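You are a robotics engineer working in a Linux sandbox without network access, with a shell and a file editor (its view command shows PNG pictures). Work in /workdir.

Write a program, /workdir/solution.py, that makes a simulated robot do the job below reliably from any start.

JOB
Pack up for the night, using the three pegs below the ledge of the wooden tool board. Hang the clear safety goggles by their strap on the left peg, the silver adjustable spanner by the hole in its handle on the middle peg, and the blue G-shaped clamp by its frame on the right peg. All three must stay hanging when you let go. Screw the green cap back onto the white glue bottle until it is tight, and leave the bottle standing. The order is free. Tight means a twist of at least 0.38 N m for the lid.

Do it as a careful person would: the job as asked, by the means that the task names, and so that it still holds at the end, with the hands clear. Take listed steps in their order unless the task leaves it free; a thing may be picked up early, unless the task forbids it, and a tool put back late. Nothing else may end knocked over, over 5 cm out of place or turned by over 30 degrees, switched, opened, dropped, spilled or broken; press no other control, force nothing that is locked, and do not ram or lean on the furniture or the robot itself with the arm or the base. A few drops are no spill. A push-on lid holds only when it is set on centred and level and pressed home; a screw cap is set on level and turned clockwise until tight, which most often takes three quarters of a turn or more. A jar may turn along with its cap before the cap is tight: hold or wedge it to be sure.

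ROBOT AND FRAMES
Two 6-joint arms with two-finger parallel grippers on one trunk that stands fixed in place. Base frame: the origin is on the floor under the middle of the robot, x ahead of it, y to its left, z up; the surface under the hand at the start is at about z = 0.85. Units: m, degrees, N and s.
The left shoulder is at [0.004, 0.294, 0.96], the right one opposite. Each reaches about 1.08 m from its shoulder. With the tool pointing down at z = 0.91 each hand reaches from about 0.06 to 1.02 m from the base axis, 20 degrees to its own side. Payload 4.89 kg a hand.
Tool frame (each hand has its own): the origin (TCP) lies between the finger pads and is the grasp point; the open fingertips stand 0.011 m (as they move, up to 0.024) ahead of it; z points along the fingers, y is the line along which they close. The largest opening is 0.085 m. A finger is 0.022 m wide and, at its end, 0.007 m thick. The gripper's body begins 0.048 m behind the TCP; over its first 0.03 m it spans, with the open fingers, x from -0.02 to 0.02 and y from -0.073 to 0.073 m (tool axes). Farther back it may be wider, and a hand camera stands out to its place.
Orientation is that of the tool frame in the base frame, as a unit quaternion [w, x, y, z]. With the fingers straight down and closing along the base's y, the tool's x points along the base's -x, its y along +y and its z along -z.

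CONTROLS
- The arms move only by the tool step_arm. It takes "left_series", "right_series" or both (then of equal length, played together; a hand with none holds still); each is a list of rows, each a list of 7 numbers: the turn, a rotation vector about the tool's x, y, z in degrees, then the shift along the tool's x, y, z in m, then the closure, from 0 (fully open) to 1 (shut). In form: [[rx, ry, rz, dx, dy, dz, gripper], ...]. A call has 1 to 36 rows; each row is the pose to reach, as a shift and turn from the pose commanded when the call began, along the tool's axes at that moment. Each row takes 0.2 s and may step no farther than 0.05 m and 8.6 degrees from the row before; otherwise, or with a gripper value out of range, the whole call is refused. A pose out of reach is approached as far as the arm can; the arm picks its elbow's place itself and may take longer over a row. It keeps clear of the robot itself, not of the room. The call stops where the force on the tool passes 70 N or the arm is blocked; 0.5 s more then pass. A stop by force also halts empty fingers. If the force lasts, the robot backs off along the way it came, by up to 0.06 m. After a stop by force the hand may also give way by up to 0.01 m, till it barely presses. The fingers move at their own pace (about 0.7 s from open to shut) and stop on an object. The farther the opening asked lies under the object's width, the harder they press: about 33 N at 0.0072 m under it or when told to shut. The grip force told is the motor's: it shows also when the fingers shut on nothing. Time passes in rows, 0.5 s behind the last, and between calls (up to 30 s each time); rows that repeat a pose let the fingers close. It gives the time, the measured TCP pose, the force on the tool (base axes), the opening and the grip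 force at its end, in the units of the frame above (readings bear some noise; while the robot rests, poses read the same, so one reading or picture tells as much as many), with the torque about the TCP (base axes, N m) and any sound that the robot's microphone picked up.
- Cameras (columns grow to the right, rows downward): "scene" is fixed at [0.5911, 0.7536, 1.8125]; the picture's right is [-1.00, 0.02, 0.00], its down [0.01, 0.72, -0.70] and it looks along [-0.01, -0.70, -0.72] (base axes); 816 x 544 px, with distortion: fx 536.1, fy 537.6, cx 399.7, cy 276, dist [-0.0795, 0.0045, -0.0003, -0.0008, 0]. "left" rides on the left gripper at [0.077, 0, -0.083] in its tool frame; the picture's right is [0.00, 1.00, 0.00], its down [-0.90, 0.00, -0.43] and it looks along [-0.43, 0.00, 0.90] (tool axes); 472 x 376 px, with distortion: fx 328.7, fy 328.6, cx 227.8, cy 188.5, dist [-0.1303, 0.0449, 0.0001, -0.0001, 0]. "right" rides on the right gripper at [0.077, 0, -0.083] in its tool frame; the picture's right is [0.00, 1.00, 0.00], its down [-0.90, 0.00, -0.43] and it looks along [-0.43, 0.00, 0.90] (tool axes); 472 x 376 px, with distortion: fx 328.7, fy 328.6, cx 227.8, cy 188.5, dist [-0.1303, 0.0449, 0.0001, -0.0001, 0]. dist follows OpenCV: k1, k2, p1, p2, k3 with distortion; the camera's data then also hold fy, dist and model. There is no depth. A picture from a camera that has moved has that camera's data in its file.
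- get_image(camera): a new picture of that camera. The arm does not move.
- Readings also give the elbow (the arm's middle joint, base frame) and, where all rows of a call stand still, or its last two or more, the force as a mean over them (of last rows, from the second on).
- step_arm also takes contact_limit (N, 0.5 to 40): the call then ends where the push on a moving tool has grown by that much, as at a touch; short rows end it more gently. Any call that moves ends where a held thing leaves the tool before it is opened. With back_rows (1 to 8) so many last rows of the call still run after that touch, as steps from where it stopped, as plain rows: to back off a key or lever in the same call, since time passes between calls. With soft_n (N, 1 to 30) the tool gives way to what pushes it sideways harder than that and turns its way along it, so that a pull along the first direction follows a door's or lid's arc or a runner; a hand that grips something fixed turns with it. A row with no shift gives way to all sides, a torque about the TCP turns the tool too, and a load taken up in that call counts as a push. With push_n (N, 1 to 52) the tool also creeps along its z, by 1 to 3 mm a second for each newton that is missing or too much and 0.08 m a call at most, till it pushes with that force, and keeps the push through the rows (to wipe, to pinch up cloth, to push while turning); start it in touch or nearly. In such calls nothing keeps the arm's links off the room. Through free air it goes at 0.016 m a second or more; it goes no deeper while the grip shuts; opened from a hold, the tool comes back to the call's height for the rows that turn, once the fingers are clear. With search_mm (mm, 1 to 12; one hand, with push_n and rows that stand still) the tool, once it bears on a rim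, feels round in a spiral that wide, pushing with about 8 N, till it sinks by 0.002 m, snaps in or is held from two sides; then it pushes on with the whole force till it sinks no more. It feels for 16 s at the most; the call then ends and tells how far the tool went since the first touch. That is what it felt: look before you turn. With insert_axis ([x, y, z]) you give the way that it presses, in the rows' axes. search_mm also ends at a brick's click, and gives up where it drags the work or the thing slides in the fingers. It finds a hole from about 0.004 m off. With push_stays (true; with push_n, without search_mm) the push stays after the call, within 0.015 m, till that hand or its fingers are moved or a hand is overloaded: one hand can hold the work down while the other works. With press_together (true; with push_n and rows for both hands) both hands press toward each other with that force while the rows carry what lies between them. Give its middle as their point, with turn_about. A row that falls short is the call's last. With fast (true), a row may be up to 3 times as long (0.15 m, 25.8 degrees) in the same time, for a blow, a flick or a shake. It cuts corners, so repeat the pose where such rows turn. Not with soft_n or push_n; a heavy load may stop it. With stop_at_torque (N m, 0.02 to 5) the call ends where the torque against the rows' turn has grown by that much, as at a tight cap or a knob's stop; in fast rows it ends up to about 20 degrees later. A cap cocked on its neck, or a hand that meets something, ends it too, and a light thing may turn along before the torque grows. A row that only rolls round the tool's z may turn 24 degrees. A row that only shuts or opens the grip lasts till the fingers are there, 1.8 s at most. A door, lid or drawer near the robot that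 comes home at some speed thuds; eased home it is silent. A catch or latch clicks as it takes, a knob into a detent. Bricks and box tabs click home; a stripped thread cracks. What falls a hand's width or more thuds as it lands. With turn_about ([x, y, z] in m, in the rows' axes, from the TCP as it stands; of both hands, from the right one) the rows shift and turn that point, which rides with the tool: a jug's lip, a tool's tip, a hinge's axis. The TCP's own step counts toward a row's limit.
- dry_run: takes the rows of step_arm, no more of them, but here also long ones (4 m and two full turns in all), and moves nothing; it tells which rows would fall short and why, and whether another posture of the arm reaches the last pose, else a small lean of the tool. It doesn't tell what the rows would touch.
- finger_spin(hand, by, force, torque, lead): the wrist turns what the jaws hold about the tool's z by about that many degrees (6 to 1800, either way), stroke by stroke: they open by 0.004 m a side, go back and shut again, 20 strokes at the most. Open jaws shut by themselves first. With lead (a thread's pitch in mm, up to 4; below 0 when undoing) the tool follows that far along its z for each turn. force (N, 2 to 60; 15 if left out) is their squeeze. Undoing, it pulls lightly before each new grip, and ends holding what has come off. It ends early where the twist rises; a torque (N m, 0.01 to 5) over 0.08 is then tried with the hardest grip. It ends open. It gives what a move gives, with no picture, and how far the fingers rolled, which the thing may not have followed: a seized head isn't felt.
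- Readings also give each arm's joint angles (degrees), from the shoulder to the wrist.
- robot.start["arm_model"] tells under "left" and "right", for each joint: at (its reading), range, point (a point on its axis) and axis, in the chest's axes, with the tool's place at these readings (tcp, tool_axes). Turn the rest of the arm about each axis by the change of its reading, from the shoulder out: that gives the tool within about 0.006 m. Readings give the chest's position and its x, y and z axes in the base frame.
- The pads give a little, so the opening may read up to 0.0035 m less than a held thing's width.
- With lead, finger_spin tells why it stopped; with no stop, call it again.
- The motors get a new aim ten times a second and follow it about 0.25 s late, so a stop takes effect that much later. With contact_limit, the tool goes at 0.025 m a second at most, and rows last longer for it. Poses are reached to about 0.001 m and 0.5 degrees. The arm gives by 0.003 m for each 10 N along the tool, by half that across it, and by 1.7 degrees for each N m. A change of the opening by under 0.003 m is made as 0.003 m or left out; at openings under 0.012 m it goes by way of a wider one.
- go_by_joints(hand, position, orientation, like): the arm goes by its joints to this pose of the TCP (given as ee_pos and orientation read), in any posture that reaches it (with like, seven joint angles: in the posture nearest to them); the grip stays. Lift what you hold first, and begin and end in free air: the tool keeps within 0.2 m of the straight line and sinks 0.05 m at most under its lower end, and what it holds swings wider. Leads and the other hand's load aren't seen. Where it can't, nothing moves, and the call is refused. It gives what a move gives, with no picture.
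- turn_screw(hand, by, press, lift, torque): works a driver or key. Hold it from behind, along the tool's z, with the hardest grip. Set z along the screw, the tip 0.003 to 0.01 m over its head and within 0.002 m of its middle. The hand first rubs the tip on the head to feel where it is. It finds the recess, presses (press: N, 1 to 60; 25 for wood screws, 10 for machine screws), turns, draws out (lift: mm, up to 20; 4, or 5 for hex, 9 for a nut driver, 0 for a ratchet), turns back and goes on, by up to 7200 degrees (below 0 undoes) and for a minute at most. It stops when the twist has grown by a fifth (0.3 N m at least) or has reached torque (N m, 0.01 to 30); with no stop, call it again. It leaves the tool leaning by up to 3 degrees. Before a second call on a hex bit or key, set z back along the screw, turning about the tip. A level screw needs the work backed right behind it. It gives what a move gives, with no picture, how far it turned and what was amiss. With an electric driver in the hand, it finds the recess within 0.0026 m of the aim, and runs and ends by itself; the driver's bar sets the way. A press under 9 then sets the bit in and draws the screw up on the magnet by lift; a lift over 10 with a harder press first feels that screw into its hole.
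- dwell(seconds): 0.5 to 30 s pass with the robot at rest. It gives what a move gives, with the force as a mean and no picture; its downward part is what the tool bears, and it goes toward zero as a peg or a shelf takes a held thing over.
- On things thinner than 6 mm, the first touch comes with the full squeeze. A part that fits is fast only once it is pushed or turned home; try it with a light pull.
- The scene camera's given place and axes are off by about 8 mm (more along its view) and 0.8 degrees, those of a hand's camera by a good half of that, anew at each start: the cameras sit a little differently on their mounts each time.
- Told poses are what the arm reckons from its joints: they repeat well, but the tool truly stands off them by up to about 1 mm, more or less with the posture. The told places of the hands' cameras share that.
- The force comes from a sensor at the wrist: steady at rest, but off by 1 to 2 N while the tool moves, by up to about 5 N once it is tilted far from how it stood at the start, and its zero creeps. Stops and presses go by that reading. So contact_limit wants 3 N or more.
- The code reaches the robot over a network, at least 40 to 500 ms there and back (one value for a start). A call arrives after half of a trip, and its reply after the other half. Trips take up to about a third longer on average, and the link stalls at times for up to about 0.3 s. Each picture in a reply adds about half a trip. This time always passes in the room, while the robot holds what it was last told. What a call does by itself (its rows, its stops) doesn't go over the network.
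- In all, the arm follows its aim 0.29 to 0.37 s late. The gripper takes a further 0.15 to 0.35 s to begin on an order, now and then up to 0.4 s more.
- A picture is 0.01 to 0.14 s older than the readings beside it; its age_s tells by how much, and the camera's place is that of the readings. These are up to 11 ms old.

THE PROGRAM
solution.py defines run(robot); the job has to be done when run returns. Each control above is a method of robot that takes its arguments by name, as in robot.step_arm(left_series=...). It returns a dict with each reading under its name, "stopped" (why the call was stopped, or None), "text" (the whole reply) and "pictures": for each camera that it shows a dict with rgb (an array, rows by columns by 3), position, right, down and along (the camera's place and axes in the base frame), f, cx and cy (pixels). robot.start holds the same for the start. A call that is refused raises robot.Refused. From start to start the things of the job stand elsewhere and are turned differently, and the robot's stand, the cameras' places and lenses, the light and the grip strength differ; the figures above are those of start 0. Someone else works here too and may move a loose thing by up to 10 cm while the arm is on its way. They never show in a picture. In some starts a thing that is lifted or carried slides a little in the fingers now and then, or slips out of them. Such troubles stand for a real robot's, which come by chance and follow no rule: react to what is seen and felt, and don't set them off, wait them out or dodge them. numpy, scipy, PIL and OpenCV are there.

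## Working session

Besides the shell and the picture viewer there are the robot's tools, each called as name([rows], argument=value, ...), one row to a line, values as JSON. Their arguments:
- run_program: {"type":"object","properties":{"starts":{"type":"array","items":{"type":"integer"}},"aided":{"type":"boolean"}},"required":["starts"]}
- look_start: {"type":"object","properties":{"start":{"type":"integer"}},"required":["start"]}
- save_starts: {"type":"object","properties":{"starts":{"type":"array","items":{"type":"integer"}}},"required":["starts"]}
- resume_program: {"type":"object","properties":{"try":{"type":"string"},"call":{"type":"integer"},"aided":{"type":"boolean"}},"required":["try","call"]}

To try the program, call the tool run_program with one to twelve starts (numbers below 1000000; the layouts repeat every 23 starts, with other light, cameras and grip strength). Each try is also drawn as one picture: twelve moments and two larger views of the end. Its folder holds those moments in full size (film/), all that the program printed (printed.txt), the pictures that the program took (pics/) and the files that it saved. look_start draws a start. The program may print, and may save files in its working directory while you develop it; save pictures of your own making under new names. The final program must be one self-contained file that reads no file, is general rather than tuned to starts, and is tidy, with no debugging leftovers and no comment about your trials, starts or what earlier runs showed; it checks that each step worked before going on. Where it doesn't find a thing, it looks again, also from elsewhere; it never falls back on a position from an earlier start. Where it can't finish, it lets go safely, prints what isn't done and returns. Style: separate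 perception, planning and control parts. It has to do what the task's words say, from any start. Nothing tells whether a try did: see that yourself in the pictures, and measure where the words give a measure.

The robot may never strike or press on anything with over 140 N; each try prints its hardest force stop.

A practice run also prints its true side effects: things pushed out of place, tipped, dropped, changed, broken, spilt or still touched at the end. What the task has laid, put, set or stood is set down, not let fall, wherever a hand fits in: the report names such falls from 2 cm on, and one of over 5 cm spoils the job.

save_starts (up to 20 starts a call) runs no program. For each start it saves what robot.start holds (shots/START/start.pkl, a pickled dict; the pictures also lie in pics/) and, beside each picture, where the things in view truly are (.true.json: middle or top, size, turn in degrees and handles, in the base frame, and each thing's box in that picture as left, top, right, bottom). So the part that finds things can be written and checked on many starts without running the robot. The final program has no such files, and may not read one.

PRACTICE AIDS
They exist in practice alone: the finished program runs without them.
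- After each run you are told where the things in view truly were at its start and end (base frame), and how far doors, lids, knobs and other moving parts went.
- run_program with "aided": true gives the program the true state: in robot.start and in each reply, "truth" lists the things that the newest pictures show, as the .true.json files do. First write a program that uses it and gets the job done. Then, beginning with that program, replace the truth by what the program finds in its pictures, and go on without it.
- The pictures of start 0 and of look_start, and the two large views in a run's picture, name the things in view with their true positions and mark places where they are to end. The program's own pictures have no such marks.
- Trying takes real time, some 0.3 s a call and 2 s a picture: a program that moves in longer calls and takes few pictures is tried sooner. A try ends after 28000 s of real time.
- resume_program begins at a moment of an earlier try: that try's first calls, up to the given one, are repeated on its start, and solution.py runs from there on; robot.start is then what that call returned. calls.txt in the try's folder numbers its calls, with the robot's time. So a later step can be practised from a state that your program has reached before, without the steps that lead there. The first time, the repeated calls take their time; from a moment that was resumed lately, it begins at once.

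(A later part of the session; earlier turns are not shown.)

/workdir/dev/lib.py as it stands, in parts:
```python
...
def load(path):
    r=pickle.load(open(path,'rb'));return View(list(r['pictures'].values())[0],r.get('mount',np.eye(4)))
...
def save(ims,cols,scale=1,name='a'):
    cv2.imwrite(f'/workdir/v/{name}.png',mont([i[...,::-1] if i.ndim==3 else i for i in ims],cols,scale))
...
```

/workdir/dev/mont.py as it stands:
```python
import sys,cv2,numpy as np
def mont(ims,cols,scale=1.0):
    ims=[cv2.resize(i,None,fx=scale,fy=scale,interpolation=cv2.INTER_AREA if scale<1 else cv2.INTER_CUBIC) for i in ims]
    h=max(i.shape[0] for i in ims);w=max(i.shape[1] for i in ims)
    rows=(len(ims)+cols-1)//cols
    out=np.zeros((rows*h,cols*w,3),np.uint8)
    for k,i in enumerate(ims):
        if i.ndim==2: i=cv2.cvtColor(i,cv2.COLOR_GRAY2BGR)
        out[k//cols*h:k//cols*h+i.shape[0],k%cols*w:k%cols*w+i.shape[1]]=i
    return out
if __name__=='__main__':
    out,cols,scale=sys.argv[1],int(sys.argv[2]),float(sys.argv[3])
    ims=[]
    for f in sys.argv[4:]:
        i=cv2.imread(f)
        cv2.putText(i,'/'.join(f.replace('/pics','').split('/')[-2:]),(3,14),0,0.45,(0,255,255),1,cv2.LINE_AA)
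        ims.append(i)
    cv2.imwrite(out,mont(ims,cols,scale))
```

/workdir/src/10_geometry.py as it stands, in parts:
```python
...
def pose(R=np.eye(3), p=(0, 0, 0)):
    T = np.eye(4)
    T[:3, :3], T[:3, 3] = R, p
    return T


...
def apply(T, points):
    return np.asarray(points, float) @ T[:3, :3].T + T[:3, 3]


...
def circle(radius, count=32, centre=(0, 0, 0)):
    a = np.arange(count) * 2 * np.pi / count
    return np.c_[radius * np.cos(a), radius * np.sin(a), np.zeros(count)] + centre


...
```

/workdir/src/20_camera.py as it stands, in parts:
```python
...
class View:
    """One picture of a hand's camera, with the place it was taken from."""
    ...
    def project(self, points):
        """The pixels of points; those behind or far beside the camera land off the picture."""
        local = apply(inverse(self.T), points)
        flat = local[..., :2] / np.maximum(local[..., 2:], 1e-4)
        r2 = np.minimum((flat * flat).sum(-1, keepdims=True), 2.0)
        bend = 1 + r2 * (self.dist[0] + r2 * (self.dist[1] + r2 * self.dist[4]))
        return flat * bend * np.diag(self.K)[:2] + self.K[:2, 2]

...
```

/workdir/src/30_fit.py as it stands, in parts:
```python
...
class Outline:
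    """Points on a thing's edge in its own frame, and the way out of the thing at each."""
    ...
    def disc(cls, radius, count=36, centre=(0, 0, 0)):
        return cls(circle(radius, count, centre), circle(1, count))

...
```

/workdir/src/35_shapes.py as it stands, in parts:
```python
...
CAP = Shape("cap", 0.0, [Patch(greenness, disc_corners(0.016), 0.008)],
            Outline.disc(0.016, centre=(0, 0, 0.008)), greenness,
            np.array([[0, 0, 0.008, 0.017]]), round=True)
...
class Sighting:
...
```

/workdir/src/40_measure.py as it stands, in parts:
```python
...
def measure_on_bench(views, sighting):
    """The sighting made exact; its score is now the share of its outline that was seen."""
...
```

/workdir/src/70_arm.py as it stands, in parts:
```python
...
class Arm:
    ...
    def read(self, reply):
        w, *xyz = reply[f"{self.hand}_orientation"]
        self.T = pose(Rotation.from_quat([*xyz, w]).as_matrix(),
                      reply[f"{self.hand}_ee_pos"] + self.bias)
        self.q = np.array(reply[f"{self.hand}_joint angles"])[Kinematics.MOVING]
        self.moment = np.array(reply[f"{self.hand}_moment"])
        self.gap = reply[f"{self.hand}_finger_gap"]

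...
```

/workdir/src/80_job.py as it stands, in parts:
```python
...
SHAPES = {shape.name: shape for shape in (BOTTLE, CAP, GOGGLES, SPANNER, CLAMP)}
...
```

```bash
cd /workdir && cat src/80_job.py; cat dev/build.sh dev/recorder.py dev/lib.py
```

```text
# ======================================================================================
# Control: the job
# ======================================================================================

BENCH_GUESS = 0.85
ATTEMPTS = 6
TIGHT, TWIST_AIMED_AT = 0.42, 0.52          # N m; tight is 0.38, and the reading has some noise
SHAPES = {shape.name: shape for shape in (BOTTLE, CAP, GOGGLES, SPANNER, CLAMP)}
LEAST_MATCH = {"bottle": 0.45, "cap": 0.7, "goggles": 0.4, "spanner": 0.5, "clamp": 0.55}
LEAST_OUTLINE = 0.45


class Job:
    def __init__(self, robot):
        self.robot = robot  # DEV
        self.arms = [Arm(robot, hand) for hand in HANDS]
        self.left, self.right = self.arms
        self.room = None

    def other(self, arm):
        return self.right if arm is self.left else self.left

    def nearer_first(self, point):
        return self.arms if point[1] > 0 else self.arms[::-1]

    # ---- getting about ----------------------------------------------------------------

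    def obstacles(self, arm, but=()):
        return np.r_[self.room.balls(but), self.other(arm).balls()]

    def travel_to_joints(self, arm, goal):
        if np.abs(arm.q - goal).max() > 1:
            arm.follow(plan_route(arm.kinematics, arm.q, goal, arm.carried(),
                                  self.obstacles(arm), self.room))

    def travel(self, arm, T):
        goal = arm.kinematics.reach(T)
        if goal is None:
            raise Setback(f"a pose is out of the {arm.hand} arm's reach")
        self.travel_to_joints(arm, goal)
        arm.move(T)

    def withdraw(self, arm):
        """Bring the hand straight back from the board, or straight up from the bench."""
        ahead = self.room.before_pegs(arm.T[:3, 3])
        if ahead < STAND_OFF - 0.01 and arm.T[2, 2] > -0.7:
            arm.move(shifted(arm.T, (STAND_OFF - ahead) * self.room.pegs[1][:3, 2]), step=0.01)
        elif arm.T[2, 3] < self.room.bench_z + TRAVEL_HEIGHT - 0.03:
            arm.move(self.room.over(arm.T, TRAVEL_HEIGHT), step=0.02)

    def park(self, arm):
        self.withdraw(arm)
        self.travel_to_joints(arm, PARK)

    def engage(self, arm):
        """Give one arm the bench to itself."""
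        self.park(self.other(arm))

    # ---- looking ----------------------------------------------------------------------

    def survey(self):
        """Calibrate both cameras, and find the bench, the pegs and the things."""
        board_views, bench_views, heights = [], [], []
        self.right.follow(joint_path([self.right.q, PARK]))
        for arm, side in zip(self.arms, (1, -1)):
            board, bench = survey_poses(side, BENCH_GUESS)
            views = []
            for T in board + bench:
                arm.follow(joint_path([arm.q, arm.kinematics.reach(T)]))
                views.append(arm.look())
            arm.follow(joint_path([arm.q, PARK]))
            arm.mount, height = calibrate(views[len(board):], BENCH_GUESS)
            for view in views:
                view.mount = arm.mount
            board_views += views[:len(board)]
            bench_views += views[len(board):]
            heights.append(height)
            self.robot.note("mount", arm.hand, arm.mount[:3, 3], height)  # DEV
        self.room = Room(np.mean(heights), find_pegs(board_views))
        self.robot.note("pegs", [p[:3, 3] for p in self.room.pegs])  # DEV
        for name in SHAPES:
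            self.recognise(name, bench_views, (0.15, -0.65), (0.7, 0.55))

    def recognise(self, name, views, low, high):
        """Note where the views show a thing between two corners; tells whether they do."""
        sighting = search(views, SHAPES[name], self.room.bench_z, low, high)
        self.robot.note("search", name, sighting.score, sighting.shape.flipped, T=sighting.T)  # DEV
        if sighting.score < LEAST_MATCH[name]:
            return False
        self.room.things[name] = measure_on_bench(views, sighting)
        self.robot.note("found", name, self.room.things[name].score, T=self.room.things[name].T)  # DEV
        return True

    def view_from_above(self, arm, point, height):
        yaw = np.degrees(np.arctan2(arm.T[1, 0], arm.T[0, 0])) if arm.T[2, 2] < -0.9 else 180
        for T in (looking_down(point, height, yaw), looking_down(point, height, 180)):
            goal = arm.kinematics.reach(T)
            if goal is not None:
                self.travel_to_joints(arm, goal)
                return arm.look()
        return None

    def look_for(self, name, around=None):
        """Find a thing anew: round where it was, and failing that all over the bench."""
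        last = self.room.things.get(name)
        around = last.middle if around is None and last else around
        areas = [] if around is None else [(around[:2] - 0.22, around[:2] + 0.22, [
            around[:2] + offset for offset in ((0.07, 0.06), (-0.07, 0.0), (0.03, -0.08))])]
        back = self.room.pegs[1][0, 3]
        for near, far in ((back - 0.78, back - 0.35), (back - 0.45, back + 0.05)):
            areas.append(((near, -0.7), (far, 0.65), [
                (near + depth, y) for y in (0.4, 0.15, -0.15, -0.4) for depth in (0.12, 0.27)]))
        for low, high, spots in areas:
            views = []
            for spot in spots:
                arm = self.nearer_first(spot if len(spots) > 3 else around)[0]
                self.engage(arm)
                self.withdraw(arm)
                views.append(self.view_from_above(arm, np.r_[spot, self.room.bench_z], 0.45))
            if self.recognise(name, [view for view in views if view], low, high):
                return
        self.room.things.pop(name, None)
        raise Setback(f"the {name} is nowhere to be seen")

    def still_there(self, name, view):
        """Measure a thing afresh in a view; tells whether it is about where it was."""
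        before = self.room.things[name]
        now = measure_on_bench([view], before)
        self.robot.note("still", name, now.score, np.linalg.norm(now.middle - before.middle), T=now.T)  # DEV
        if now.score < LEAST_OUTLINE or np.linalg.norm(now.middle - before.middle) > 0.012:
            return False
        self.room.things[name] = now
        return True

    def bottle_still_there(self, arm):
        neck = apply(self.room.things["bottle"].T, [0, 0, NECK_HEIGHT])
        view = self.view_from_above(arm, neck, 0.21)
        return view is not None and self.still_there("bottle", view)

    def check_bottle(self, arm):
        """Make sure where the bottle stands: it is tall, and easily knocked over."""
        for _ in range(3):
            if "bottle" in self.room.things and self.bottle_still_there(arm):
                return
            self.look_for("bottle")
            self.engage(arm)
        raise Setback("the bottle's neck is not to be seen")

    # ---- picking up and putting back --------------------------------------------------

    def choose_grasp(self, name, arms):
        """The arm for a thing, with the clearance and the grasp that plan_pick gives it."""
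        sighting, plans = self.room.things[name], []
        for arm in arms:
            plan = plan_pick(arm.kinematics, arm.mount, sighting, self.room.balls([name]), self.room)
            if plan and (name == "cap" or plan_hang(arm.kinematics, self.room.pegs[HANDLING[name].peg],
                                                    sighting.shape, plan[2]) is not None):
                plans.append((arm, *plan))
                if plan[0] > PICK_MARGIN and np.allclose(plan[1], plan[2]):
                    return plans[-1]
        if not plans:
            raise Setback(f"the {name} lies out of reach")
        return max(plans, key=lambda plan: plan[1])

    def come_down_to(self, name, arms):
        """Bring the open fingers to just above a thing, wherever it is by now."""
        for _ in range(ATTEMPTS):
            if name not in self.room.things:
                self.look_for(name)
            arm, margin, coming, grasp = self.choose_grasp(name, arms)
            self.engage(arm)
            bottle = self.room.things.get("bottle")
            if bottle is None or apart(bottle.balls, self.room.things[name].balls) < 0.2:
                self.check_bottle(arm)
                arm, margin, coming, grasp = self.choose_grasp(name, arms)
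                self.engage(arm)
            self.robot.note("plan", name, arm.hand, margin, np.allclose(coming, grasp))  # DEV
            T = self.room.things[name].T @ coming
            if margin < PICK_MARGIN and self.make_room(name, T, margin):
                continue
            arm.opening = HANDLING[name].opening
            self.travel(arm, self.room.over(T, TRAVEL_HEIGHT))
            for height in (0.11, 0.03, None):
                if not self.still_there(name, arm.look()):
                    break
                if height is None:
                    return arm, coming, grasp
                arm.move(shifted(self.room.things[name].T @ coming, height * Z), step=0.02)
            self.withdraw(arm)
            self.look_for(name)
        raise Setback(f"the {name} is never where it was seen")

    def make_room(self, name, T, margin):
        """Set the bottle aside if it is in the way of a grasp at T; tells whether it was."""
        turns = range(0, 91, 15) if SHAPES[name].round else [0]
        blocked = np.concatenate([placed(shifted(T @ pose(rot(Z, turn)), lift * Z),
                                         hand_balls(HANDLING[name].opening))
                                  for turn in turns for lift in (0, 0.03, 0.06)])
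        bottle = self.room.things["bottle"]
        if apart(blocked, bottle.balls) < PICK_MARGIN + 0.002:
            self.move_bottle(plan_bottle_place(self.room, blocked))
            return True
        if margin < 0:
            raise Setback(f"there is no room for the fingers round the {name}")
        return False

    def pick_up(self, name, arms):
        arm, coming, grasp = self.come_down_to(name, arms)
        sighting, how = self.room.things[name], HANDLING[name]
        T = sighting.T @ coming
        touched = arm.feel(shifted(T, 0.004 * Z), step=0.003) or arm.feel(shifted(T, -0.003 * Z))
        self.robot.note("touch", name, touched, arm.T[:3, 3] - T[:3, 3])  # DEV
        if arm.T[2, 3] > T[2, 3] + 0.006:
            raise Setback(f"the fingers came down on something beside the {name}")
        # The fingertips reach further as they shut, and have to stay off the bench.
        rise = fingertips(how.widths[0]) - fingertips(how.opening) + (0.001 if touched else 0.003)
        T = shifted(T, (arm.T[2, 3] + rise - T[2, 3]) * Z)
        arm.move(T)
        if sighting.shape.round:
            # Shutting twice, a quarter turn apart, puts the cap on the tool's axis.
            arm.grip(2 * CAP_RADIUS - 0.001)
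            arm.grip(how.opening)
            arm.move(T @ QUARTER_TURN)
            grasp = grasp @ QUARTER_TURN
        grasp = shifted(grasp, (rise if touched else rise - 0.003) * Z)
        arm.take(Load(sighting.shape, grasp, arm.T @ inverse(grasp)))
        self.robot.note("took", name, arm.gap)  # DEV
        del self.room.things[name]
        arm.move(shifted(arm.T, 0.03 * Z), step=0.008)
        arm.move(self.room.over(arm.T, CARRY_HEIGHT), step=0.025)
        return arm

    def put_back(self, arm):
        """Set the load down where it was taken from."""
        load, name = arm.load, arm.load.shape.name
        self.withdraw(arm)
        T = load.source @ load.grasp
        self.travel(arm, self.room.over(T, CARRY_HEIGHT))
        arm.move(shifted(T, 0.05 * Z))
        arm.feel(shifted(T, -0.004 * Z), step=0.002)
        arm.release(HANDLING[name].opening)
        self.room.things[name] = Sighting(load.shape, load.source)
        self.withdraw(arm)

    # ---- hanging ----------------------------------------------------------------------

    def check_load(self, arm):
        """See how the load lies in the fingers by now; returns the view."""
        view = arm.look()
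        grasp, share = measure_in_hand(view, arm.load.shape, arm.load.grasp)
        D = inverse(arm.load.grasp) @ grasp  # DEV
        self.robot.note("inhand", arm.load.shape.name, share, D[:3, 3], np.degrees(rotvec(D[:3, :3])), arm.gap, T=view.tool @ inverse(grasp))  # DEV
        if share < LEAST_OUTLINE:
            self.put_back(arm)
            raise Setback("the load does not lie in the fingers as it should")
        arm.load.grasp = grasp
        return view

    def plan_for_load(self, arm):
        load = arm.load
        peg = self.room.pegs[HANDLING[load.shape.name].peg]
        hung = plan_hang(arm.kinematics, peg, load.shape, load.grasp)
        if hung is None:
            self.put_back(arm)
            raise Setback("the peg is out of reach with this grasp")
        return peg, hung

    def hang(self, name):
        """Hang a thing on its peg, and see that it stays."""
        how = HANDLING[name]
        arm = next((arm for arm in self.arms if arm.load), None)
        arm = arm or self.pick_up(name, self.nearer_first(self.room.pegs[how.peg][:3, 3]))
        shape = arm.load.shape
        for _ in range(2):
            peg, hung = self.plan_for_load(arm)
            away = shifted(hung, (how.depth + STAND_OFF) * peg[:3, 2]) @ arm.load.grasp
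            self.robot.note("hang", name, arm.hand, np.degrees(rotvec((inverse(peg) @ hung)[:3, :3])), arm.kinematics.reach(hung @ arm.load.grasp))  # DEV
            self.travel(arm, shifted(away, 0.02 * peg[:3, 1]))
            before = arm.load.grasp
            self.check_load(arm)
            if gap_between(before, arm.load.grasp)[1] < 2:
                break
        if name == "spanner":
            hung = self.thread_spanner(arm, peg, hung)
        else:
            self.pass_over_peg(arm, peg, hung)
        start = arm.T
        if not arm.feel(shifted(hung @ arm.load.grasp, -0.012 * peg[:3, 0]), force=3.0):
            arm.move(start, step=0.005)
            raise Setback(f"the peg did not take the {name}")
        hung = arm.T @ inverse(arm.load.grasp)
        self.robot.note("lowered", name, apply(inverse(peg), hung[:3, 3]))  # DEV
        arm.release(how.opening + 0.01)
        arm.move(arm.T @ pose(p=[0, 0, -0.045]), step=0.006)
        arm.move(shifted(arm.T, 0.15 * peg[:3, 2] - 0.02 * Z))
        self.check_hanging(arm, shape, hung, peg)

    def pass_over_peg(self, arm, peg, hung):
        """Pass a wide opening over the peg."""
        shape, grasp = arm.load.shape, arm.load.grasp
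        T = hung @ pose(p=-entry_point(shape)) @ grasp
        arm.move(shifted(T, (HANDLING[shape.name].depth + 0.03) * peg[:3, 2]), step=0.02)
        self.check_load(arm)
        T = hung @ pose(p=-entry_point(shape)) @ arm.load.grasp
        arm.move(shifted(T, (HANDLING[shape.name].depth + 0.02) * peg[:3, 2]), step=0.01)
        if arm.feel(T, step=0.002) and gap_between(arm.T, T)[0] > 0.01:
            raise Setback(f"the {shape.name} met something on the way onto the peg")
        arm.move(shifted(arm.T, hung[:3, :3] @ (entry_point(shape) * [0.6, 1, 1])), step=0.004)

    def thread_spanner(self, arm, peg, hung):
        """Thread the spanner's hole, which is hardly wider than the peg; returns its pose there."""
        depth, out = HANDLING["spanner"].depth, peg[:3, 2]
        for nudge in ((0, 0), (0, 0), (0.0007, 0), (-0.0007, 0), (0, 0.0007), (0, -0.0007)):
            views, holes = [], []
            for side in (-1, 1):
                beside = shifted(hung, (depth + 0.03) * out + 0.028 * side * peg[:3, 1])
                arm.move(beside @ arm.load.grasp, step=0.015)
                arm.wait()
                views.append(self.check_load(arm))
                holes.append(measure_hole(views[-1], arm.load.grasp))
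            tip = measure_peg(views, peg)
            self.robot.note("thread", holes, tip[:3, 3] - peg[:3, 3])  # DEV
            aim = apply(tip, [*nudge, 0.011])
            for _ in range(5):
                miss = aim - apply(arm.T @ CAMERA_ON_TOOL @ arm.mount, holes[-1])
                self.robot.note("miss", miss)  # DEV
                if np.linalg.norm(miss @ tip[:3, :2]) < 0.0003 and abs(miss @ out) < 0.002:
                    break
                arm.move(shifted(arm.T, miss), step=0.008)
                arm.look()
            start = shifted(arm.T, miss)
            blocked = (arm.feel(shifted(start, -0.02 * out), step=0.0007)
                       or arm.feel(shifted(start, -(0.011 + depth) * out), step=0.0015))
            went = (start[:3, 3] - arm.T[:3, 3]) @ out - 0.011
            self.robot.note("went", blocked, went)  # DEV
            if went > 0.6 * depth:
                return arm.T @ inverse(arm.load.grasp)
            arm.move(shifted(arm.T, (went + 0.025) * out), step=0.004)
        raise Setback("the spanner's hole would not go onto the peg")

    def check_hanging(self, arm, shape, hung, peg):
        how = HANDLING[shape.name]
        natural = pose(peg[:3, :3] @ rot(Y, -PEG_RISE) @ rot(Z, -how.roll if shape.flipped else how.roll),
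                       hung[:3, 3])
        for sideways in (0, 0.04):
            arm.move(shifted(arm.T, sideways * peg[:3, 1]))
            arm.wait(1.5)
            T, share = measure_hanging(arm.look(), shape, natural)
            self.robot.note("hanging", shape.name, share, apply(inverse(peg), T[:3, 3]), T=T)  # DEV
            if share > LEAST_OUTLINE and gap_between(T, hung)[0] < 0.025:
                return
        raise Setback(f"the {shape.name} did not stay on the peg")

    # ---- the bottle and its cap -------------------------------------------------------

    def grip_bottle(self, *places):
        """Take hold of the bottle with the left hand, while the right one watches it."""
        holder, watcher = self.left, self.right
        for _ in range(3):
            self.engage(watcher)
            self.check_bottle(watcher)
            bottle = self.room.things["bottle"]
            before, hold = plan_bottle_hold(holder.kinematics, [bottle.T[:3, 3], *places],
                                            self.obstacles(holder, ["bottle"]), self.room)
            self.robot.note("hold", holder.kinematics.reach(hold))  # DEV
            holder.opening = OPEN
            self.travel(holder, before)
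            if not self.still_there("bottle", watcher.look()):
                continue
            hold = shifted(hold, self.room.things["bottle"].T[:3, 3] - bottle.T[:3, 3])
            bottle = self.room.things["bottle"]
            if holder.feel(hold, step=0.004):
                holder.move(before, step=0.01)
                continue
            holder.grip(0.064)
            holder.take(Load(BOTTLE, inverse(bottle.T) @ holder.T, bottle.T), 0.05)
            self.robot.note("took", "bottle", holder.gap)  # DEV
            del self.room.things["bottle"]
            return
        raise Setback("the bottle is never where it was seen")

    def let_go_of_bottle(self):
        holder = self.left
        T = holder.T @ inverse(holder.load.grasp)
        self.room.things["bottle"] = Sighting(BOTTLE, pose(p=[*T[:2, 3], self.room.bench_z]))
        holder.release(OPEN)
        holder.move(shifted(holder.T, -0.085 * unit(holder.T[:3, 2] * [1, 1, 0])), step=0.008)
        self.park(holder)

    def move_bottle(self, place):
        self.grip_bottle(place)
        holder = self.left
        there = shifted(holder.T, (place - holder.load.source[:3, 3]) * [1, 1, 0])
        self.robot.note("aside", there[:3, 3] - holder.T[:3, 3])  # DEV
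        holder.move(shifted(holder.T, 0.006 * Z), shifted(there, 0.006 * Z), step=0.003)
        holder.feel(shifted(there, -0.004 * Z), force=3.0, step=0.0007)
        self.let_go_of_bottle()

    def find_neck(self, arm):
        """The middle of the held bottle's mouth. Seen from opposite sides, the camera's errors cancel."""
        bottle = Sighting(BOTTLE, self.left.load.source)
        above = bottle.T[:3, 3] + (NECK_HEIGHT + 0.075) * Z
        last = arm.kinematics.limits[5, 0] + 10
        q = arm.kinematics.reach(frame(-Z, -X, above))
        yaw = 180 + q[5] - last
        found = []
        for turn in (180, 0):
            self.travel(arm, frame(-Z, heading(yaw - turn), above))
            seen = measure_on_bench([arm.look()], bottle)
            self.robot.note("neck", seen.score, T=seen.T)  # DEV
            if seen.score < LEAST_OUTLINE:
                raise Setback("the bottle's neck is not to be seen")
            found.append(apply(seen.T, [0, 0, NECK_HEIGHT]))
        return np.mean(found, 0)

    def seat_cap(self, arm, neck):
        """Set the cap down over the neck, till it rests on the thread."""
        on_rim = frame(-Z, arm.T[:3, 0], neck + arm.load.grasp[2, 3] * Z)
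        arm.move(shifted(on_rim, 0.006 * Z), step=0.015)
        arm.move(shifted(on_rim, 0.005 * Z))
        touched = arm.feel(shifted(on_rim, -0.016 * Z), force=5.0)
        self.robot.note("seat", touched, arm.T[:3, 3] - on_rim[:3, 3])  # DEV
        if touched and arm.T[2, 3] > on_rim[2, 3] - 0.006:
            arm.play([arm.T] * 2, push_n=8, search_mm=5)
            self.robot.note("searched", arm.T[:3, 3] - on_rim[:3, 3])  # DEV
        if not touched or arm.T[2, 3] > on_rim[2, 3] - 0.006:
            raise Setback("the cap would not go over the neck")

    def turn_cap(self, arm, degrees, step, **options):
        """Turn the cap clockwise; returns how far it went, and whether the twist stopped it."""
        before = arm.q[5]
        count = int(np.ceil(abs(degrees) / step))
        stopped = arm.play([arm.T @ pose(rot(Z, degrees * (i + 1) / count)) for i in range(count)],
                           **options)
        return arm.q[5] - before, stopped is not None

    def regrip_cap(self, arm, back):
        load = arm.load
        arm.release(0.042)
        self.turn_cap(arm, -back, 20)
        arm.take(load)

    def screw_cap(self):
        """Screw the cap onto the bottle, which the other hand holds, till it is tight."""
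        arm = self.right
        if not arm.load:
            self.pick_up("cap", [arm])
        if not self.left.load:
            self.grip_bottle()
        neck = self.find_neck(arm)
        arm.wait()
        idle = arm.moment[2]
        self.seat_cap(arm, neck)
        turned, stiff = 0, False
        while not stiff:
            if turned > 1500:
                raise Setback("the cap turns without getting tight")
            room_left = arm.kinematics.limits[5, 1] - arm.q[5]
            if room_left < 30:
                self.regrip_cap(arm, 270)
                continue
            went, stiff = self.turn_cap(arm, min(room_left - 3, 150), 8, push_n=6, stop_at_torque=0.2)
            turned += went
            self.robot.note("turned", turned, stiff, arm.T[:3, 3] - neck)  # DEV
        if arm.kinematics.limits[5, 1] - arm.q[5] < 45:
            self.regrip_cap(arm, 90)
        twist = 0
        for _ in range(14):
            self.turn_cap(arm, 3, 3)
            twist = max(twist, arm.moment[2] - idle)
            self.robot.note("twist", arm.moment[2] - idle)  # DEV
            if twist > TWIST_AIMED_AT:
                break
        if twist < TIGHT:
            raise Setback("the cap does not get tight")
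        self.turn_cap(arm, -2, 2)
        arm.release(0.05)
        self.withdraw(arm)
        self.let_go_of_bottle()

    # ---- the whole --------------------------------------------------------------------

    def recover(self):
        """After a setback: forget a load that is gone, and bring the hands into free air."""
        for arm in self.arms[::-1]:
            if arm.load and not arm.holds(arm.load.shape.name):
                lost, arm.load = arm.load, None
                self.room.things[lost.shape.name] = Sighting(lost.shape, lost.source)
            if not arm.load:
                arm.grip(max(arm.gap + 0.015, 0.04))
            if arm.load and arm.load.shape is BOTTLE:
                self.let_go_of_bottle()
            self.withdraw(arm)

    def attempt(self, step, *arguments):
        """Try a step till it works; returns None then, or else what stands in its way."""
        for _ in range(ATTEMPTS):
            try:
                return step(*arguments)
            except (Setback, self.left.robot.Refused) as setback:
                reason = str(setback)
                self.robot.note("SETBACK", reason, loud=True)  # DEV
                self.recover()
        for arm in self.arms:
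            if arm.load:
                self.put_back(arm)
        return reason


def run(robot):
    robot = Recorder(robot)  # DEV
    job = Job(robot)
    job.survey()
    undone = []
    for name in ("goggles", "spanner", "clamp"):
        reason = job.attempt(job.hang, name)
        if reason:
            undone.append(f"the {name} is not hung: {reason}")
    reason = job.attempt(job.screw_cap)
    if reason:
        undone.append(f"the cap is not screwed on: {reason}")
    for arm in job.arms:
        job.park(arm)
    print("Not done: " + "; ".join(undone) if undone else "Done.")
#!/bin/bash
cd /workdir
if [ "$1" = final ]; then cat src/*.py | grep -v '# DEV$' > solution.py; else cat src/*.py dev/recorder.py > solution.py; fi
python -m py_compile solution.py


import pickle, time
np.set_printoptions(precision=4, suppress=True, linewidth=250)
class Recorder:
    NAMES = ("safety goggles", "adjustable spanner", "g clamp", "glue bottle", "lid")
    def __init__(s, robot):
        s.r = robot; s.start = robot.start; s.Refused = robot.Refused; s.n = 0; s.k = 0; s.t = 0; s.f = open("log.txt", "w"); s.known = {}; s.poses = []; s.t0 = time.time()
        s.see(robot.start)
    def see(s, r):
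        s.t = r.get("time_s", s.t)
        for o in r.get("truth") or []:
            if o["name"] in s.NAMES and not (o["name"] == "lid" and o["centre"][0] > 0.85 and o["centre"][2] > 1.0):
                v = np.r_[np.array(o["centre"]) * 1000, o["yaw"], o["tilt"]]
                if o["name"] not in s.known or np.abs(v - s.known[o["name"]]).max() > 2.5:
                    s.known[o["name"]] = v; s.note("   truth", o["name"], v)
    def __getattr__(s, name):
        def call(**kw):
            r = getattr(s.r, name)(**kw); s.n += 1; s.see(r)
            if name == "get_image": s.pic = r
            if r.get("stopped") and "changed by as much" not in r["stopped"]: s.note("   stopped", r["stopped"][:150])
            for k in r:
                if "sound" in k or "heard" in k: s.note("   sound", r[k])
            return r
        return call
    def keep(s, view, arm):
        s.k += 1
        p = dict(s.pic["pictures"][arm.hand]); p["png"] = cv2.imencode(".png", p.pop("rgb"))[1]
        pickle.dump(dict(picture=p, mount=arm.mount, hand=arm.hand, truth=s.pic.get("truth"), gap=arm.gap), open(f"v{s.k:03d}.pkl", "wb"))
    def note(s, *a, T=None, loud=False):
        line = f"c{s.n} t{s.t:.0f} v{s.k} " + " ".join(f"{x:.4f}" if isinstance(x, float) else str(x).replace("array", "").replace("\n", "") for x in a)
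        if T is not None:
            line += f" @{T[:3, 3]} {np.degrees(np.arctan2(T[1, 0], T[0, 0])):.1f}"
            s.poses.append((s.k, a[0], a[1], T)); pickle.dump(s.poses, open("poses.pkl", "wb"))
        print(line, file=s.f, flush=True)
        if loud: print(line[:150])
import glob,pickle,sys,json,os,time
sys.path.insert(0,'/workdir/dev')
from mont import mont
for f in sorted(glob.glob('/workdir/src/[0-9]*.py')): exec(compile(open(f).read(),f,'exec'))
np.set_printoptions(precision=4,suppress=True,linewidth=200)
def load(path):
    r=pickle.load(open(path,'rb'));return View(list(r['pictures'].values())[0],r.get('mount',np.eye(4)))
SURV=[0,1,2,3,5,7,9,10,14,16,17,22]
def truth(s):
    out={}
    for c in ('scene','left','right'):
        for o in json.load(open(f'/workdir/shots/{s%23}/pics/000_{c}.true.json'))['things']: out[o['name']]=o
    return out
def save(ims,cols,scale=1,name='a'):
    cv2.imwrite(f'/workdir/v/{name}.png',mont([i[...,::-1] if i.ndim==3 else i for i in ims],cols,scale))
CAL=pickle.load(open('/workdir/dev/calib006.pkl','rb'))
def sviews(s,kind='b',hands=HANDS):
    out=[]
    for h in hands:
        for f in sorted(glob.glob(f'/workdir/runs/006_start{s}/{h}_{kind}?.pkl')):
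            v=load(f);v.mount=CAL[(s,h)][0];out.append(v)
    return out
def true_pose(t,name):
    if name=='cap':
        o=t.get('lid');return None if o is None or o['centre'][2]>0.87 else pose(p=[*o['centre'][:2],0.85])
    o=t[{'spanner':'adjustable spanner','clamp':'g clamp','goggles':'safety goggles','bottle':'glue bottle'}[name]]
    O=pose(rot(Z,o['yaw']),[*o['centre'][:2],0.85])
    return O@{'spanner':pose(rot(Z,180),[-0.093,0,0.005]),'clamp':pose(p=[0.0685,0.0105,0.01]),'goggles':pose(rot(Z,90),[0,0.07,0.01]),'bottle':np.eye(4)}[name]
def err(T,G):
    if G is None: return '-'
    D=inverse(G)@T;return '%5.1f %5.1f %5.1f %6.1f'%(*(D[:3,3]*1000),np.degrees(np.arctan2(D[1,0],D[0,0])))
def room_shift(s):
    st=pickle.load(open(f'/workdir/shots/{s%23}/start.pkl','rb'));t=truth(s)
    for n,y in (('left',.25),('middle',0),('right',-.25)):
        if n+' peg' in t:
            m=t[n+' peg'].get('top',t[n+' peg'].get('centre'));return round(m[0]-1.01,2),round(m[1]-y,2)
    if 'lid' in t and t['lid']['centre'][2]<0.87: return round(t['lid']['centre'][0]-0.33,2),round(t['lid']['centre'][1]+0.2,2)
    return {4:(0,0)}.get(s%23,(0,0))
```

```bash
cd /workdir; grep -v truth runs/013_start0/log.txt | cut -c1-190 | head -120; nproc; free -g
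```

```text
c21 t45 v9 mount left [0.0011 0.0018 0.0053] 0.8494
c41 t88 v18 mount right [-0.0021 -0.0039  0.0107] 0.8503
c41 t88 v18 pegs [([0.9714, 0.298 , 1.2272]), ([0.9701, 0.0484, 1.2281]), ([ 0.9688, -0.2005,  1.2283])]
c41 t88 v18 search bottle 0.6618 False @[ 0.438  -0.281   0.8499] 0.0
c41 t88 v18 found bottle 0.7347 @[ 0.4387 -0.2818  0.8499] 0.0
c41 t88 v18 search cap 0.9195 False @[ 0.327  -0.152   0.8499] 0.0
c41 t88 v18 found cap 0.8351 @[ 0.3276 -0.151   0.8499] 0.0
c41 t88 v18 search goggles 0.5933 False @[0.414  0.223  0.8599] 5.0
c41 t88 v18 found goggles 0.6763 @[0.4156 0.2113 0.8599] -3.5
c41 t88 v18 search spanner 0.7644 False @[0.246  0.004  0.8549] 170.0
c41 t88 v18 found spanner 0.7703 @[0.2449 0.0012 0.8549] 171.0
c41 t88 v18 search clamp 0.7824 False @[ 0.441  -0.389   0.8599] -5.0
c41 t88 v18 found clamp 0.8998 @[ 0.4401 -0.3854  0.8599] -3.2
c41 t88 v18 plan goggles left 0.1983 True
c44 t113 v19 still goggles 0.9412 0.0008 @[0.4155 0.2088 0.8599] -5.2
c46 t116 v20 still goggles 0.9487 0.0004 @[0.4152 0.2091 0.8599] -5.1
c48 t119 v21 still goggles 0.8696 0.0031 @[0.4142 0.2135 0.8599] -3.6
c50 t125 v21 touch goggles True [-0.0002 -0.0002  0.0029]
c52 t128 v21 took goggles 0.0065
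c54 t133 v21 hang goggles left [-0. -7.  0.] [ -3.6563  52.6377  58.8957 211.2001  91.7969 127.527 ]
c57 t139 v22 inhand goggles 1.0000 [-0.0007  0.0017  0.0087] [-0.0007 -1.4255  0.0341] 0.0043 @[0.8122 0.3182 1.2402] 178.2
c59 t142 v23 inhand goggles 1.0000 [-0.0005  0.      0.0003] [ 0.026  -1.5546  0.0768] 0.0043 @[0.9389 0.2982 1.2519] -172.1
c63 t156 v23 lowered goggles [ 0.0011  0.0001 -0.0331]
c70 t169 v24 hanging goggles 0.9608 [-0.0008  0.0002 -0.0206] @[0.9919 0.298  1.2247] -177.6
c77 t183 v27 search bottle 0.7414 False @[ 0.4377 -0.2828  0.8499] 0.0
c77 t183 v27 found bottle 1.0000 @[ 0.4382 -0.282   0.8499] 0.0
c84 t194 v30 search bottle 0.7400 False @[ 0.4372 -0.283   0.8499] 0.0
c84 t194 v30 found bottle 1.0000 @[ 0.4383 -0.282   0.8499] 0.0
c91 t204 v33 search bottle 0.7392 False @[ 0.4373 -0.283   0.8499] 0.0
c91 t204 v33 found bottle 1.0000 @[ 0.4382 -0.2823  0.8499] 0.0
c92 t206 v33 SETBACK the bottle's neck is not to be seen
c100 t217 v36 search bottle 0.7422 False @[ 0.4372 -0.2833  0.8499] 0.0
c100 t217 v36 found bottle 1.0000 @[ 0.4382 -0.2822  0.8499] 0.0
c107 t228 v39 search bottle 0.7435 False @[ 0.4372 -0.2832  0.8499] 0.0
c107 t228 v39 found bottle 1.0000 @[ 0.4383 -0.2822  0.8499] 0.0
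c114 t238 v42 search bottle 0.7388 False @[ 0.4373 -0.2832  0.8499] 0.0
c114 t238 v42 found bottle 1.0000 @[ 0.4384 -0.2822  0.8499] 0.0
c115 t241 v42 SETBACK the bottle's neck is not to be seen
c123 t252 v45 search bottle 0.7412 False @[ 0.4374 -0.2832  0.8499] 0.0
c123 t252 v45 found bottle 1.0000 @[ 0.4384 -0.2821  0.8499] 0.0
c130 t262 v48 search bottle 0.7501 False @[ 0.4374 -0.2831  0.8499] 0.0
c130 t262 v48 found bottle 1.0000 @[ 0.4381 -0.2823  0.8499] 0.0
c137 t272 v51 search bottle 0.7347 False @[ 0.4371 -0.2833  0.8499] 0.0
c137 t272 v51 found bottle 1.0000 @[ 0.4384 -0.2821  0.8499] 0.0
c138 t275 v51 SETBACK the bottle's neck is not to be seen
c146 t286 v54 search bottle 0.7532 False @[ 0.4374 -0.2831  0.8499] 0.0
c146 t286 v54 found bottle 1.0000 @[ 0.4383 -0.2822  0.8499] 0.0
c153 t296 v57 search bottle 0.7433 False @[ 0.4373 -0.2832  0.8499] 0.0
c153 t296 v57 found bottle 1.0000 @[ 0.4383 -0.2822  0.8499] 0.0
c160 t306 v60 search bottle 0.7234 False @[ 0.4373 -0.2832  0.8499] 0.0
c160 t306 v60 found bottle 1.0000 @[ 0.4385 -0.2821  0.8499] 0.0
c161 t309 v60 SETBACK the bottle's neck is not to be seen
c169 t320 v63 search bottle 0.7528 False @[ 0.4375 -0.2831  0.8499] 0.0
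c169 t320 v63 found bottle 1.0000 @[ 0.4383 -0.2822  0.8499] 0.0
c176 t330 v66 search bottle 0.7418 False @[ 0.4373 -0.2832  0.8499] 0.0
c176 t330 v66 found bottle 1.0000 @[ 0.4382 -0.2821  0.8499] 0.0
c183 t340 v69 search bottle 0.7551 False @[ 0.4372 -0.2831  0.8499] 0.0
c183 t340 v69 found bottle 1.0000 @[ 0.4382 -0.2822  0.8499] 0.0
c184 t342 v69 SETBACK the bottle's neck is not to be seen
c192 t353 v72 search bottle 0.7405 False @[ 0.4372 -0.2832  0.8499] 0.0
c192 t353 v72 found bottle 1.0000 @[ 0.4383 -0.2821  0.8499] 0.0
c199 t364 v75 search bottle 0.7464 False @[ 0.4373 -0.2831  0.8499] 0.0
c199 t364 v75 found bottle 1.0000 @[ 0.4383 -0.282   0.8499] 0.0
c206 t374 v78 search bottle 0.7589 False @[ 0.4373 -0.283   0.8499] 0.0
c206 t374 v78 found bottle 1.0000 @[ 0.4383 -0.2821  0.8499] 0.0
c207 t377 v78 SETBACK the bottle's neck is not to be seen
c211 t382 v79 still bottle 1.0000 0.0002 @[ 0.4381 -0.2819  0.8499] 0.0
c211 t382 v79 plan clamp right 0.0160 True
c215 t391 v80 still clamp 0.9817 0.0012 @[ 0.4389 -0.3856  0.8599] -3.2
c217 t394 v81 still clamp 0.8660 0.0005 @[ 0.4391 -0.3857  0.8599] -3.1
c219 t397 v82 still clamp 0.9630 0.0001 @[ 0.4392 -0.3861  0.8599] -3.3
c221 t403 v82 touch clamp True [ 0.     -0.0003  0.0001]
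c223 t407 v82 took clamp 0.0223
c225 t412 v82 hang clamp right [ 0.2356 -2.9938 -8.9979] [  10.1823   55.3321   54.4608  197.7505  100.601  -170.6179]
c230 t429 v83 inhand clamp 0.9556 [-0.0004 -0.0006 -0.0019] [ 0.0438  0.8221 -1.6259] 0.0223 @[ 0.8223 -0.1814  1.2393] -75.4
c232 t432 v84 inhand clamp 0.9556 [ 0.     -0.      0.0001] [ 0.0117 -0.2647 -0.0591] 0.0223 @[ 0.9399 -0.1969  1.2522] -79.4
c236 t446 v84 lowered clamp [-0.0014 -0.0009 -0.0371]
c243 t458 v85 hanging clamp 0.9375 [-0.0011  0.0003 -0.0367] @[ 1.0052 -0.2005  1.224 ] -100.4
c246 t468 v86 still bottle 1.0000 0.0001 @[ 0.4382 -0.2819  0.8499] 0.0
c246 t468 v86 plan cap right 0.0407 True
c250 t478 v87 still cap 1.0000 0.0009 @[ 0.327  -0.1504  0.8499] 0.0
c252 t481 v88 still cap 0.9444 0.0019 @[ 0.325  -0.1507  0.8499] 0.0
c254 t484 v89 still cap 0.8947 0.0029 @[ 0.3222 -0.1514  0.8499] 0.0
c256 t489 v89 touch cap True [0.0001 0.0002 0.0006]
c261 t500 v89 took cap 0.0291
c265 t507 v90 still bottle 1.0000 0.0013 @[ 0.4371 -0.2813  0.8499] 0.0
c265 t507 v90 hold [ 35.7495  43.3523  91.7128 165.2975  29.2745 -56.2523]
c268 t516 v91 still bottle 0.9722 0.0002 @[ 0.437  -0.2814  0.8499] 0.0
c271 t526 v91 took bottle 0.0592
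c274 t532 v92 neck 1.0000 @[ 0.4373 -0.2819  0.8499] 0.0
c278 t542 v93 neck 1.0000 @[ 0.4349 -0.2822  0.8499] 0.0
c282 t551 v93 seat True [ 0.0001  0.0004 -0.0091]
c283 t556 v93 turned 149.9000 False [ 0.0002 -0.      0.0143]
c284 t560 v93    stopped stopped in row 15 (right hand): the torque grew by the amount asked; the commanded pose is now the measured one
c284 t560 v93 turned 253.1000 True [0.0002 0.0002 0.0133]
c285 t562 v93 twist 0.3700
c286 t563 v93 twist 0.4700
c287 t564 v93 twist 0.5700
2
               total        used        free      shared  buff/cache   available
Mem:               3           0           3           0           0           3
Swap:              0           0           0
```

View /workdir/start0/pics/000_scene.png

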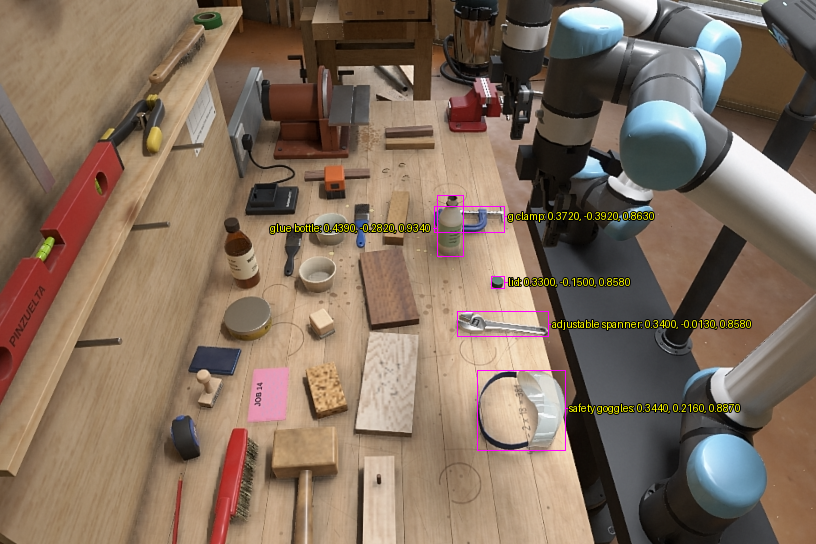

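```bash
cd /workdir && cat >> dev/lib.py <<'EOF'
def rv(run,k):
    """recorded view k of a run"""
    f=glob.glob(f'/workdir/runs/{run}*/v{k:03d}.pkl')[0];r=pickle.load(open(f,'rb'));p=dict(r['picture']);p['rgb']=cv2.imdecode(p['png'],1)
    v=View(p,r['mount']);v.hand=r['hand'];v.truth=r['truth'];v.gap=r['gap'];return v
def rposes(run,k=None):
    P=pickle.load(open(glob.glob(f'/workdir/runs/{run}*/poses.pkl')[0],'rb'));return [p for p in P if k is None or p[0]==k]
def draw(v,pts=None,scale=2,col=(255,0,0),im=None):
    if im is None: im=cv2.resize(v.rgb,None,fx=scale,fy=scale,interpolation=cv2.INTER_CUBIC)
    if pts is not None:
        for p in v.project(np.atleast_2d(pts)):
            if np.abs(p).max()<3000: cv2.circle(im,tuple(np.int32(np.round((p+0.5)*scale-0.5))),1,col,-1)
    return im
def crop(v,im,pt,half,scale):
    c=np.int32((v.project(pt)+0.5)*scale);im=cv2.copyMakeBorder(im,half,half,half,half,cv2.BORDER_CONSTANT);c=np.clip(c,0,[im.shape[1]-2*half,im.shape[0]-2*half]);return im[c[1]:c[1]+2*half,c[0]:c[0]+2*half]
def show(run,ks,cols=3,scale=1):
    ims=[]
    for k in ks:
        v=rv(run,k);im=draw(v,None,2)
        for _,what,name,T in rposes(run,k):
            if isinstance(name,str) and name in SHAPES: draw(v,apply(T,SHAPES[name].outline.points),2,im=im)
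        cv2.putText(im,str(k),(5,30),0,1,(255,255,0),2);ims.append(im)
    save(ims,cols,scale/2)
EOF
python - <<'EOF'
exec(open('/workdir/dev/lib.py').read())
ims=[]
for k in (87,88,89):
    v=rv('013',k);T=rposes('013',k)[0][3]
    c=np.array([0.33,-0.15,0.85])
    im=draw(v,apply(T,CAP.outline.points),4)
    draw(v,circle(0.015,40,c+[0,0,0.016]),4,(0,0,255),im);draw(v,circle(0.015,40,c),4,(255,255,0),im)
    ims.append(crop(v,im,c+0.008*Z,200,4))
save(ims,3)
EOF
```

```text
(no output)
```

View /workdir/v/a.png

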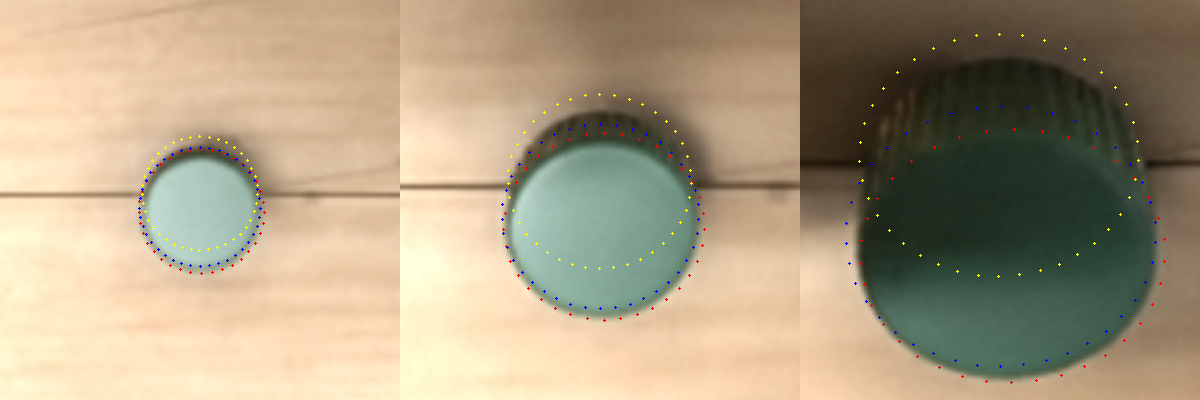

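```bash
cd /workdir && python - <<'EOF'
exec(open('/workdir/dev/lib.py').read())
for r,z in ((0.0145,0.016),(0.0142,0.016),(0.014,0.017),(0.0145,0.014)):
    sh=replace(CAP,outline=Outline.disc(r,centre=(0,0,z)))
    out=[]
    for k in (87,88,89):
        v=rv('013',k);s=measure_on_bench([v],Sighting(sh,pose(p=[0.3276,-0.151,0.8499])));out.append(f"{s.T[:2,3]} {s.score:.2f}")
    vs=[rv('013',k) for k in range(13,19)]
    for v in vs: v.mount=rv('013',87).mount
    s=measure_on_bench(vs,Sighting(sh,pose(p=[0.3276,-0.151,0.8499])))
    print(r,z,out,s.T[:2,3],s.score)
print([o for o in rv('013',87).truth if o['name']=='lid'])
print(rv('013',87).T, rv('013',89).T)
EOF
grep truth runs/013_start0/log.txt | cut -c1-120 | tail -32
```

```text
0.0145 0.016 ['[ 0.3288 -0.1503] 1.00', '[ 0.3285 -0.1503] 1.00', '[ 0.3282 -0.151 ] 0.95'] [ 0.3289 -0.1506] 0.9583333333333334
0.0142 0.016 ['[ 0.3289 -0.1503] 1.00', '[ 0.3285 -0.1503] 1.00', '[ 0.3286 -0.1509] 0.95'] [ 0.3288 -0.1505] 0.9097222222222222
0.014 0.017 ['[ 0.3291 -0.1503] 1.00', '[ 0.3289 -0.1502] 1.00', '[ 0.3293 -0.1509] 0.95'] [ 0.3288 -0.1507] 0.8055555555555556
0.0145 0.014 ['[ 0.3284 -0.1503] 1.00', '[ 0.3277 -0.1503] 1.00', '[ 0.3272 -0.151 ] 0.95'] [ 0.3287 -0.1504] 0.9652777777777778
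[{'name': 'lid', 'centre': [0.33, -0.15, 0.858], 'size': [0.03, 0.03, 0.016], 'yaw': -90.0, 'tilt': 0, 'foot_top_z': [0.85, 0.866]}]
[[ 0.002  -0.905  -0.4254  0.4032]
 [-1.      0.001  -0.0068 -0.1492]
 [ 0.0066  0.4254 -0.905   1.1911]
 [ 0.      0.      0.      1.    ]] [[ 0.0017 -0.9035 -0.4287  0.4007]
 [-1.      0.0019 -0.0081 -0.1484]
 [ 0.0082  0.4287 -0.9034  0.9729]
 [ 0.      0.      0.      1.    ]]
c53 t130 v21    truth safety goggles [339. 218. 905. -95.   9.]
c54 t133 v21    truth safety goggles [ 341.  219. 1185.  -95.    9.]
c55 t138 v21    truth safety goggles [ 814.  319. 1165.  -84.   99.]
c58 t142 v22    truth safety goggles [ 942.  300. 1177.  -83.   98.]
c60 t144 v23    truth safety goggles [ 951.  299. 1177.  -83.   97.]
c61 t151 v23    truth safety goggles [1004.  299. 1171.  -83.   96.]
c62 t153 v23    truth safety goggles [1004.  299. 1158.  -83.   96.]
c63 t156 v23    truth safety goggles [1004.  298. 1151.  -83.   96.]
c224 t409 v82    truth g clamp [ 371. -393.  893.   -4.    1.]
c225 t412 v82    truth g clamp [ 370. -391. 1176.   -4.    1.]
c226 t419 v82    truth g clamp [ 697. -284. 1200.  152.   41.]
c227 t426 v82    truth g clamp [ 815. -199. 1166.  -78.   80.]
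c228 t428 v82    truth g clamp [ 815. -180. 1170.  -70.   86.]
c231 t432 v83    truth g clamp [ 934. -196. 1183.  -72.   87.]
c233 t434 v84    truth g clamp [ 944. -197. 1181.  -72.   87.]
c234 t441 v84    truth g clamp [1001. -197. 1177.  -72.   87.]
c235 t443 v84    truth g clamp [1001. -201. 1163.  -71.   87.]
c236 t446 v84    truth g clamp [ 999. -200. 1154.  -71.   87.]
c237 t448 v84    truth g clamp [1005. -204. 1154.  -98.   91.]
c261 t500 v89    truth lid [ 324. -151.  858.  -90.    0.]
c262 t502 v89    truth lid [ 324. -151.  888.  -90.    0.]
c263 t505 v89    truth lid [ 323. -151. 1172.  -90.    0.]
c264 t507 v89    truth lid [ 441. -262. 1128.  -90.    0.]
c272 t531 v91    truth lid [ 438. -282. 1076.  163.    0.]
c275 t538 v92    truth lid [ 439. -281. 1075.  -33.    1.]
c276 t540 v92    truth lid [ 438. -281. 1076.  -17.    0.]
c280 t545 v93    truth lid [ 438. -282. 1031.  -17.    0.]
c282 t551 v93    truth lid [ 438. -282. 1017.  -17.    0.]
c283 t556 v93    truth lid [ 438. -282. 1015. -167.    0.]
c284 t560 v93    truth lid [ 438. -282. 1014.   90.    0.]
c286 t563 v93    truth lid [ 437. -282. 1014.   85.    0.]
c287 t564 v93    truth lid [ 437. -282. 1014.   82.    0.]
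```

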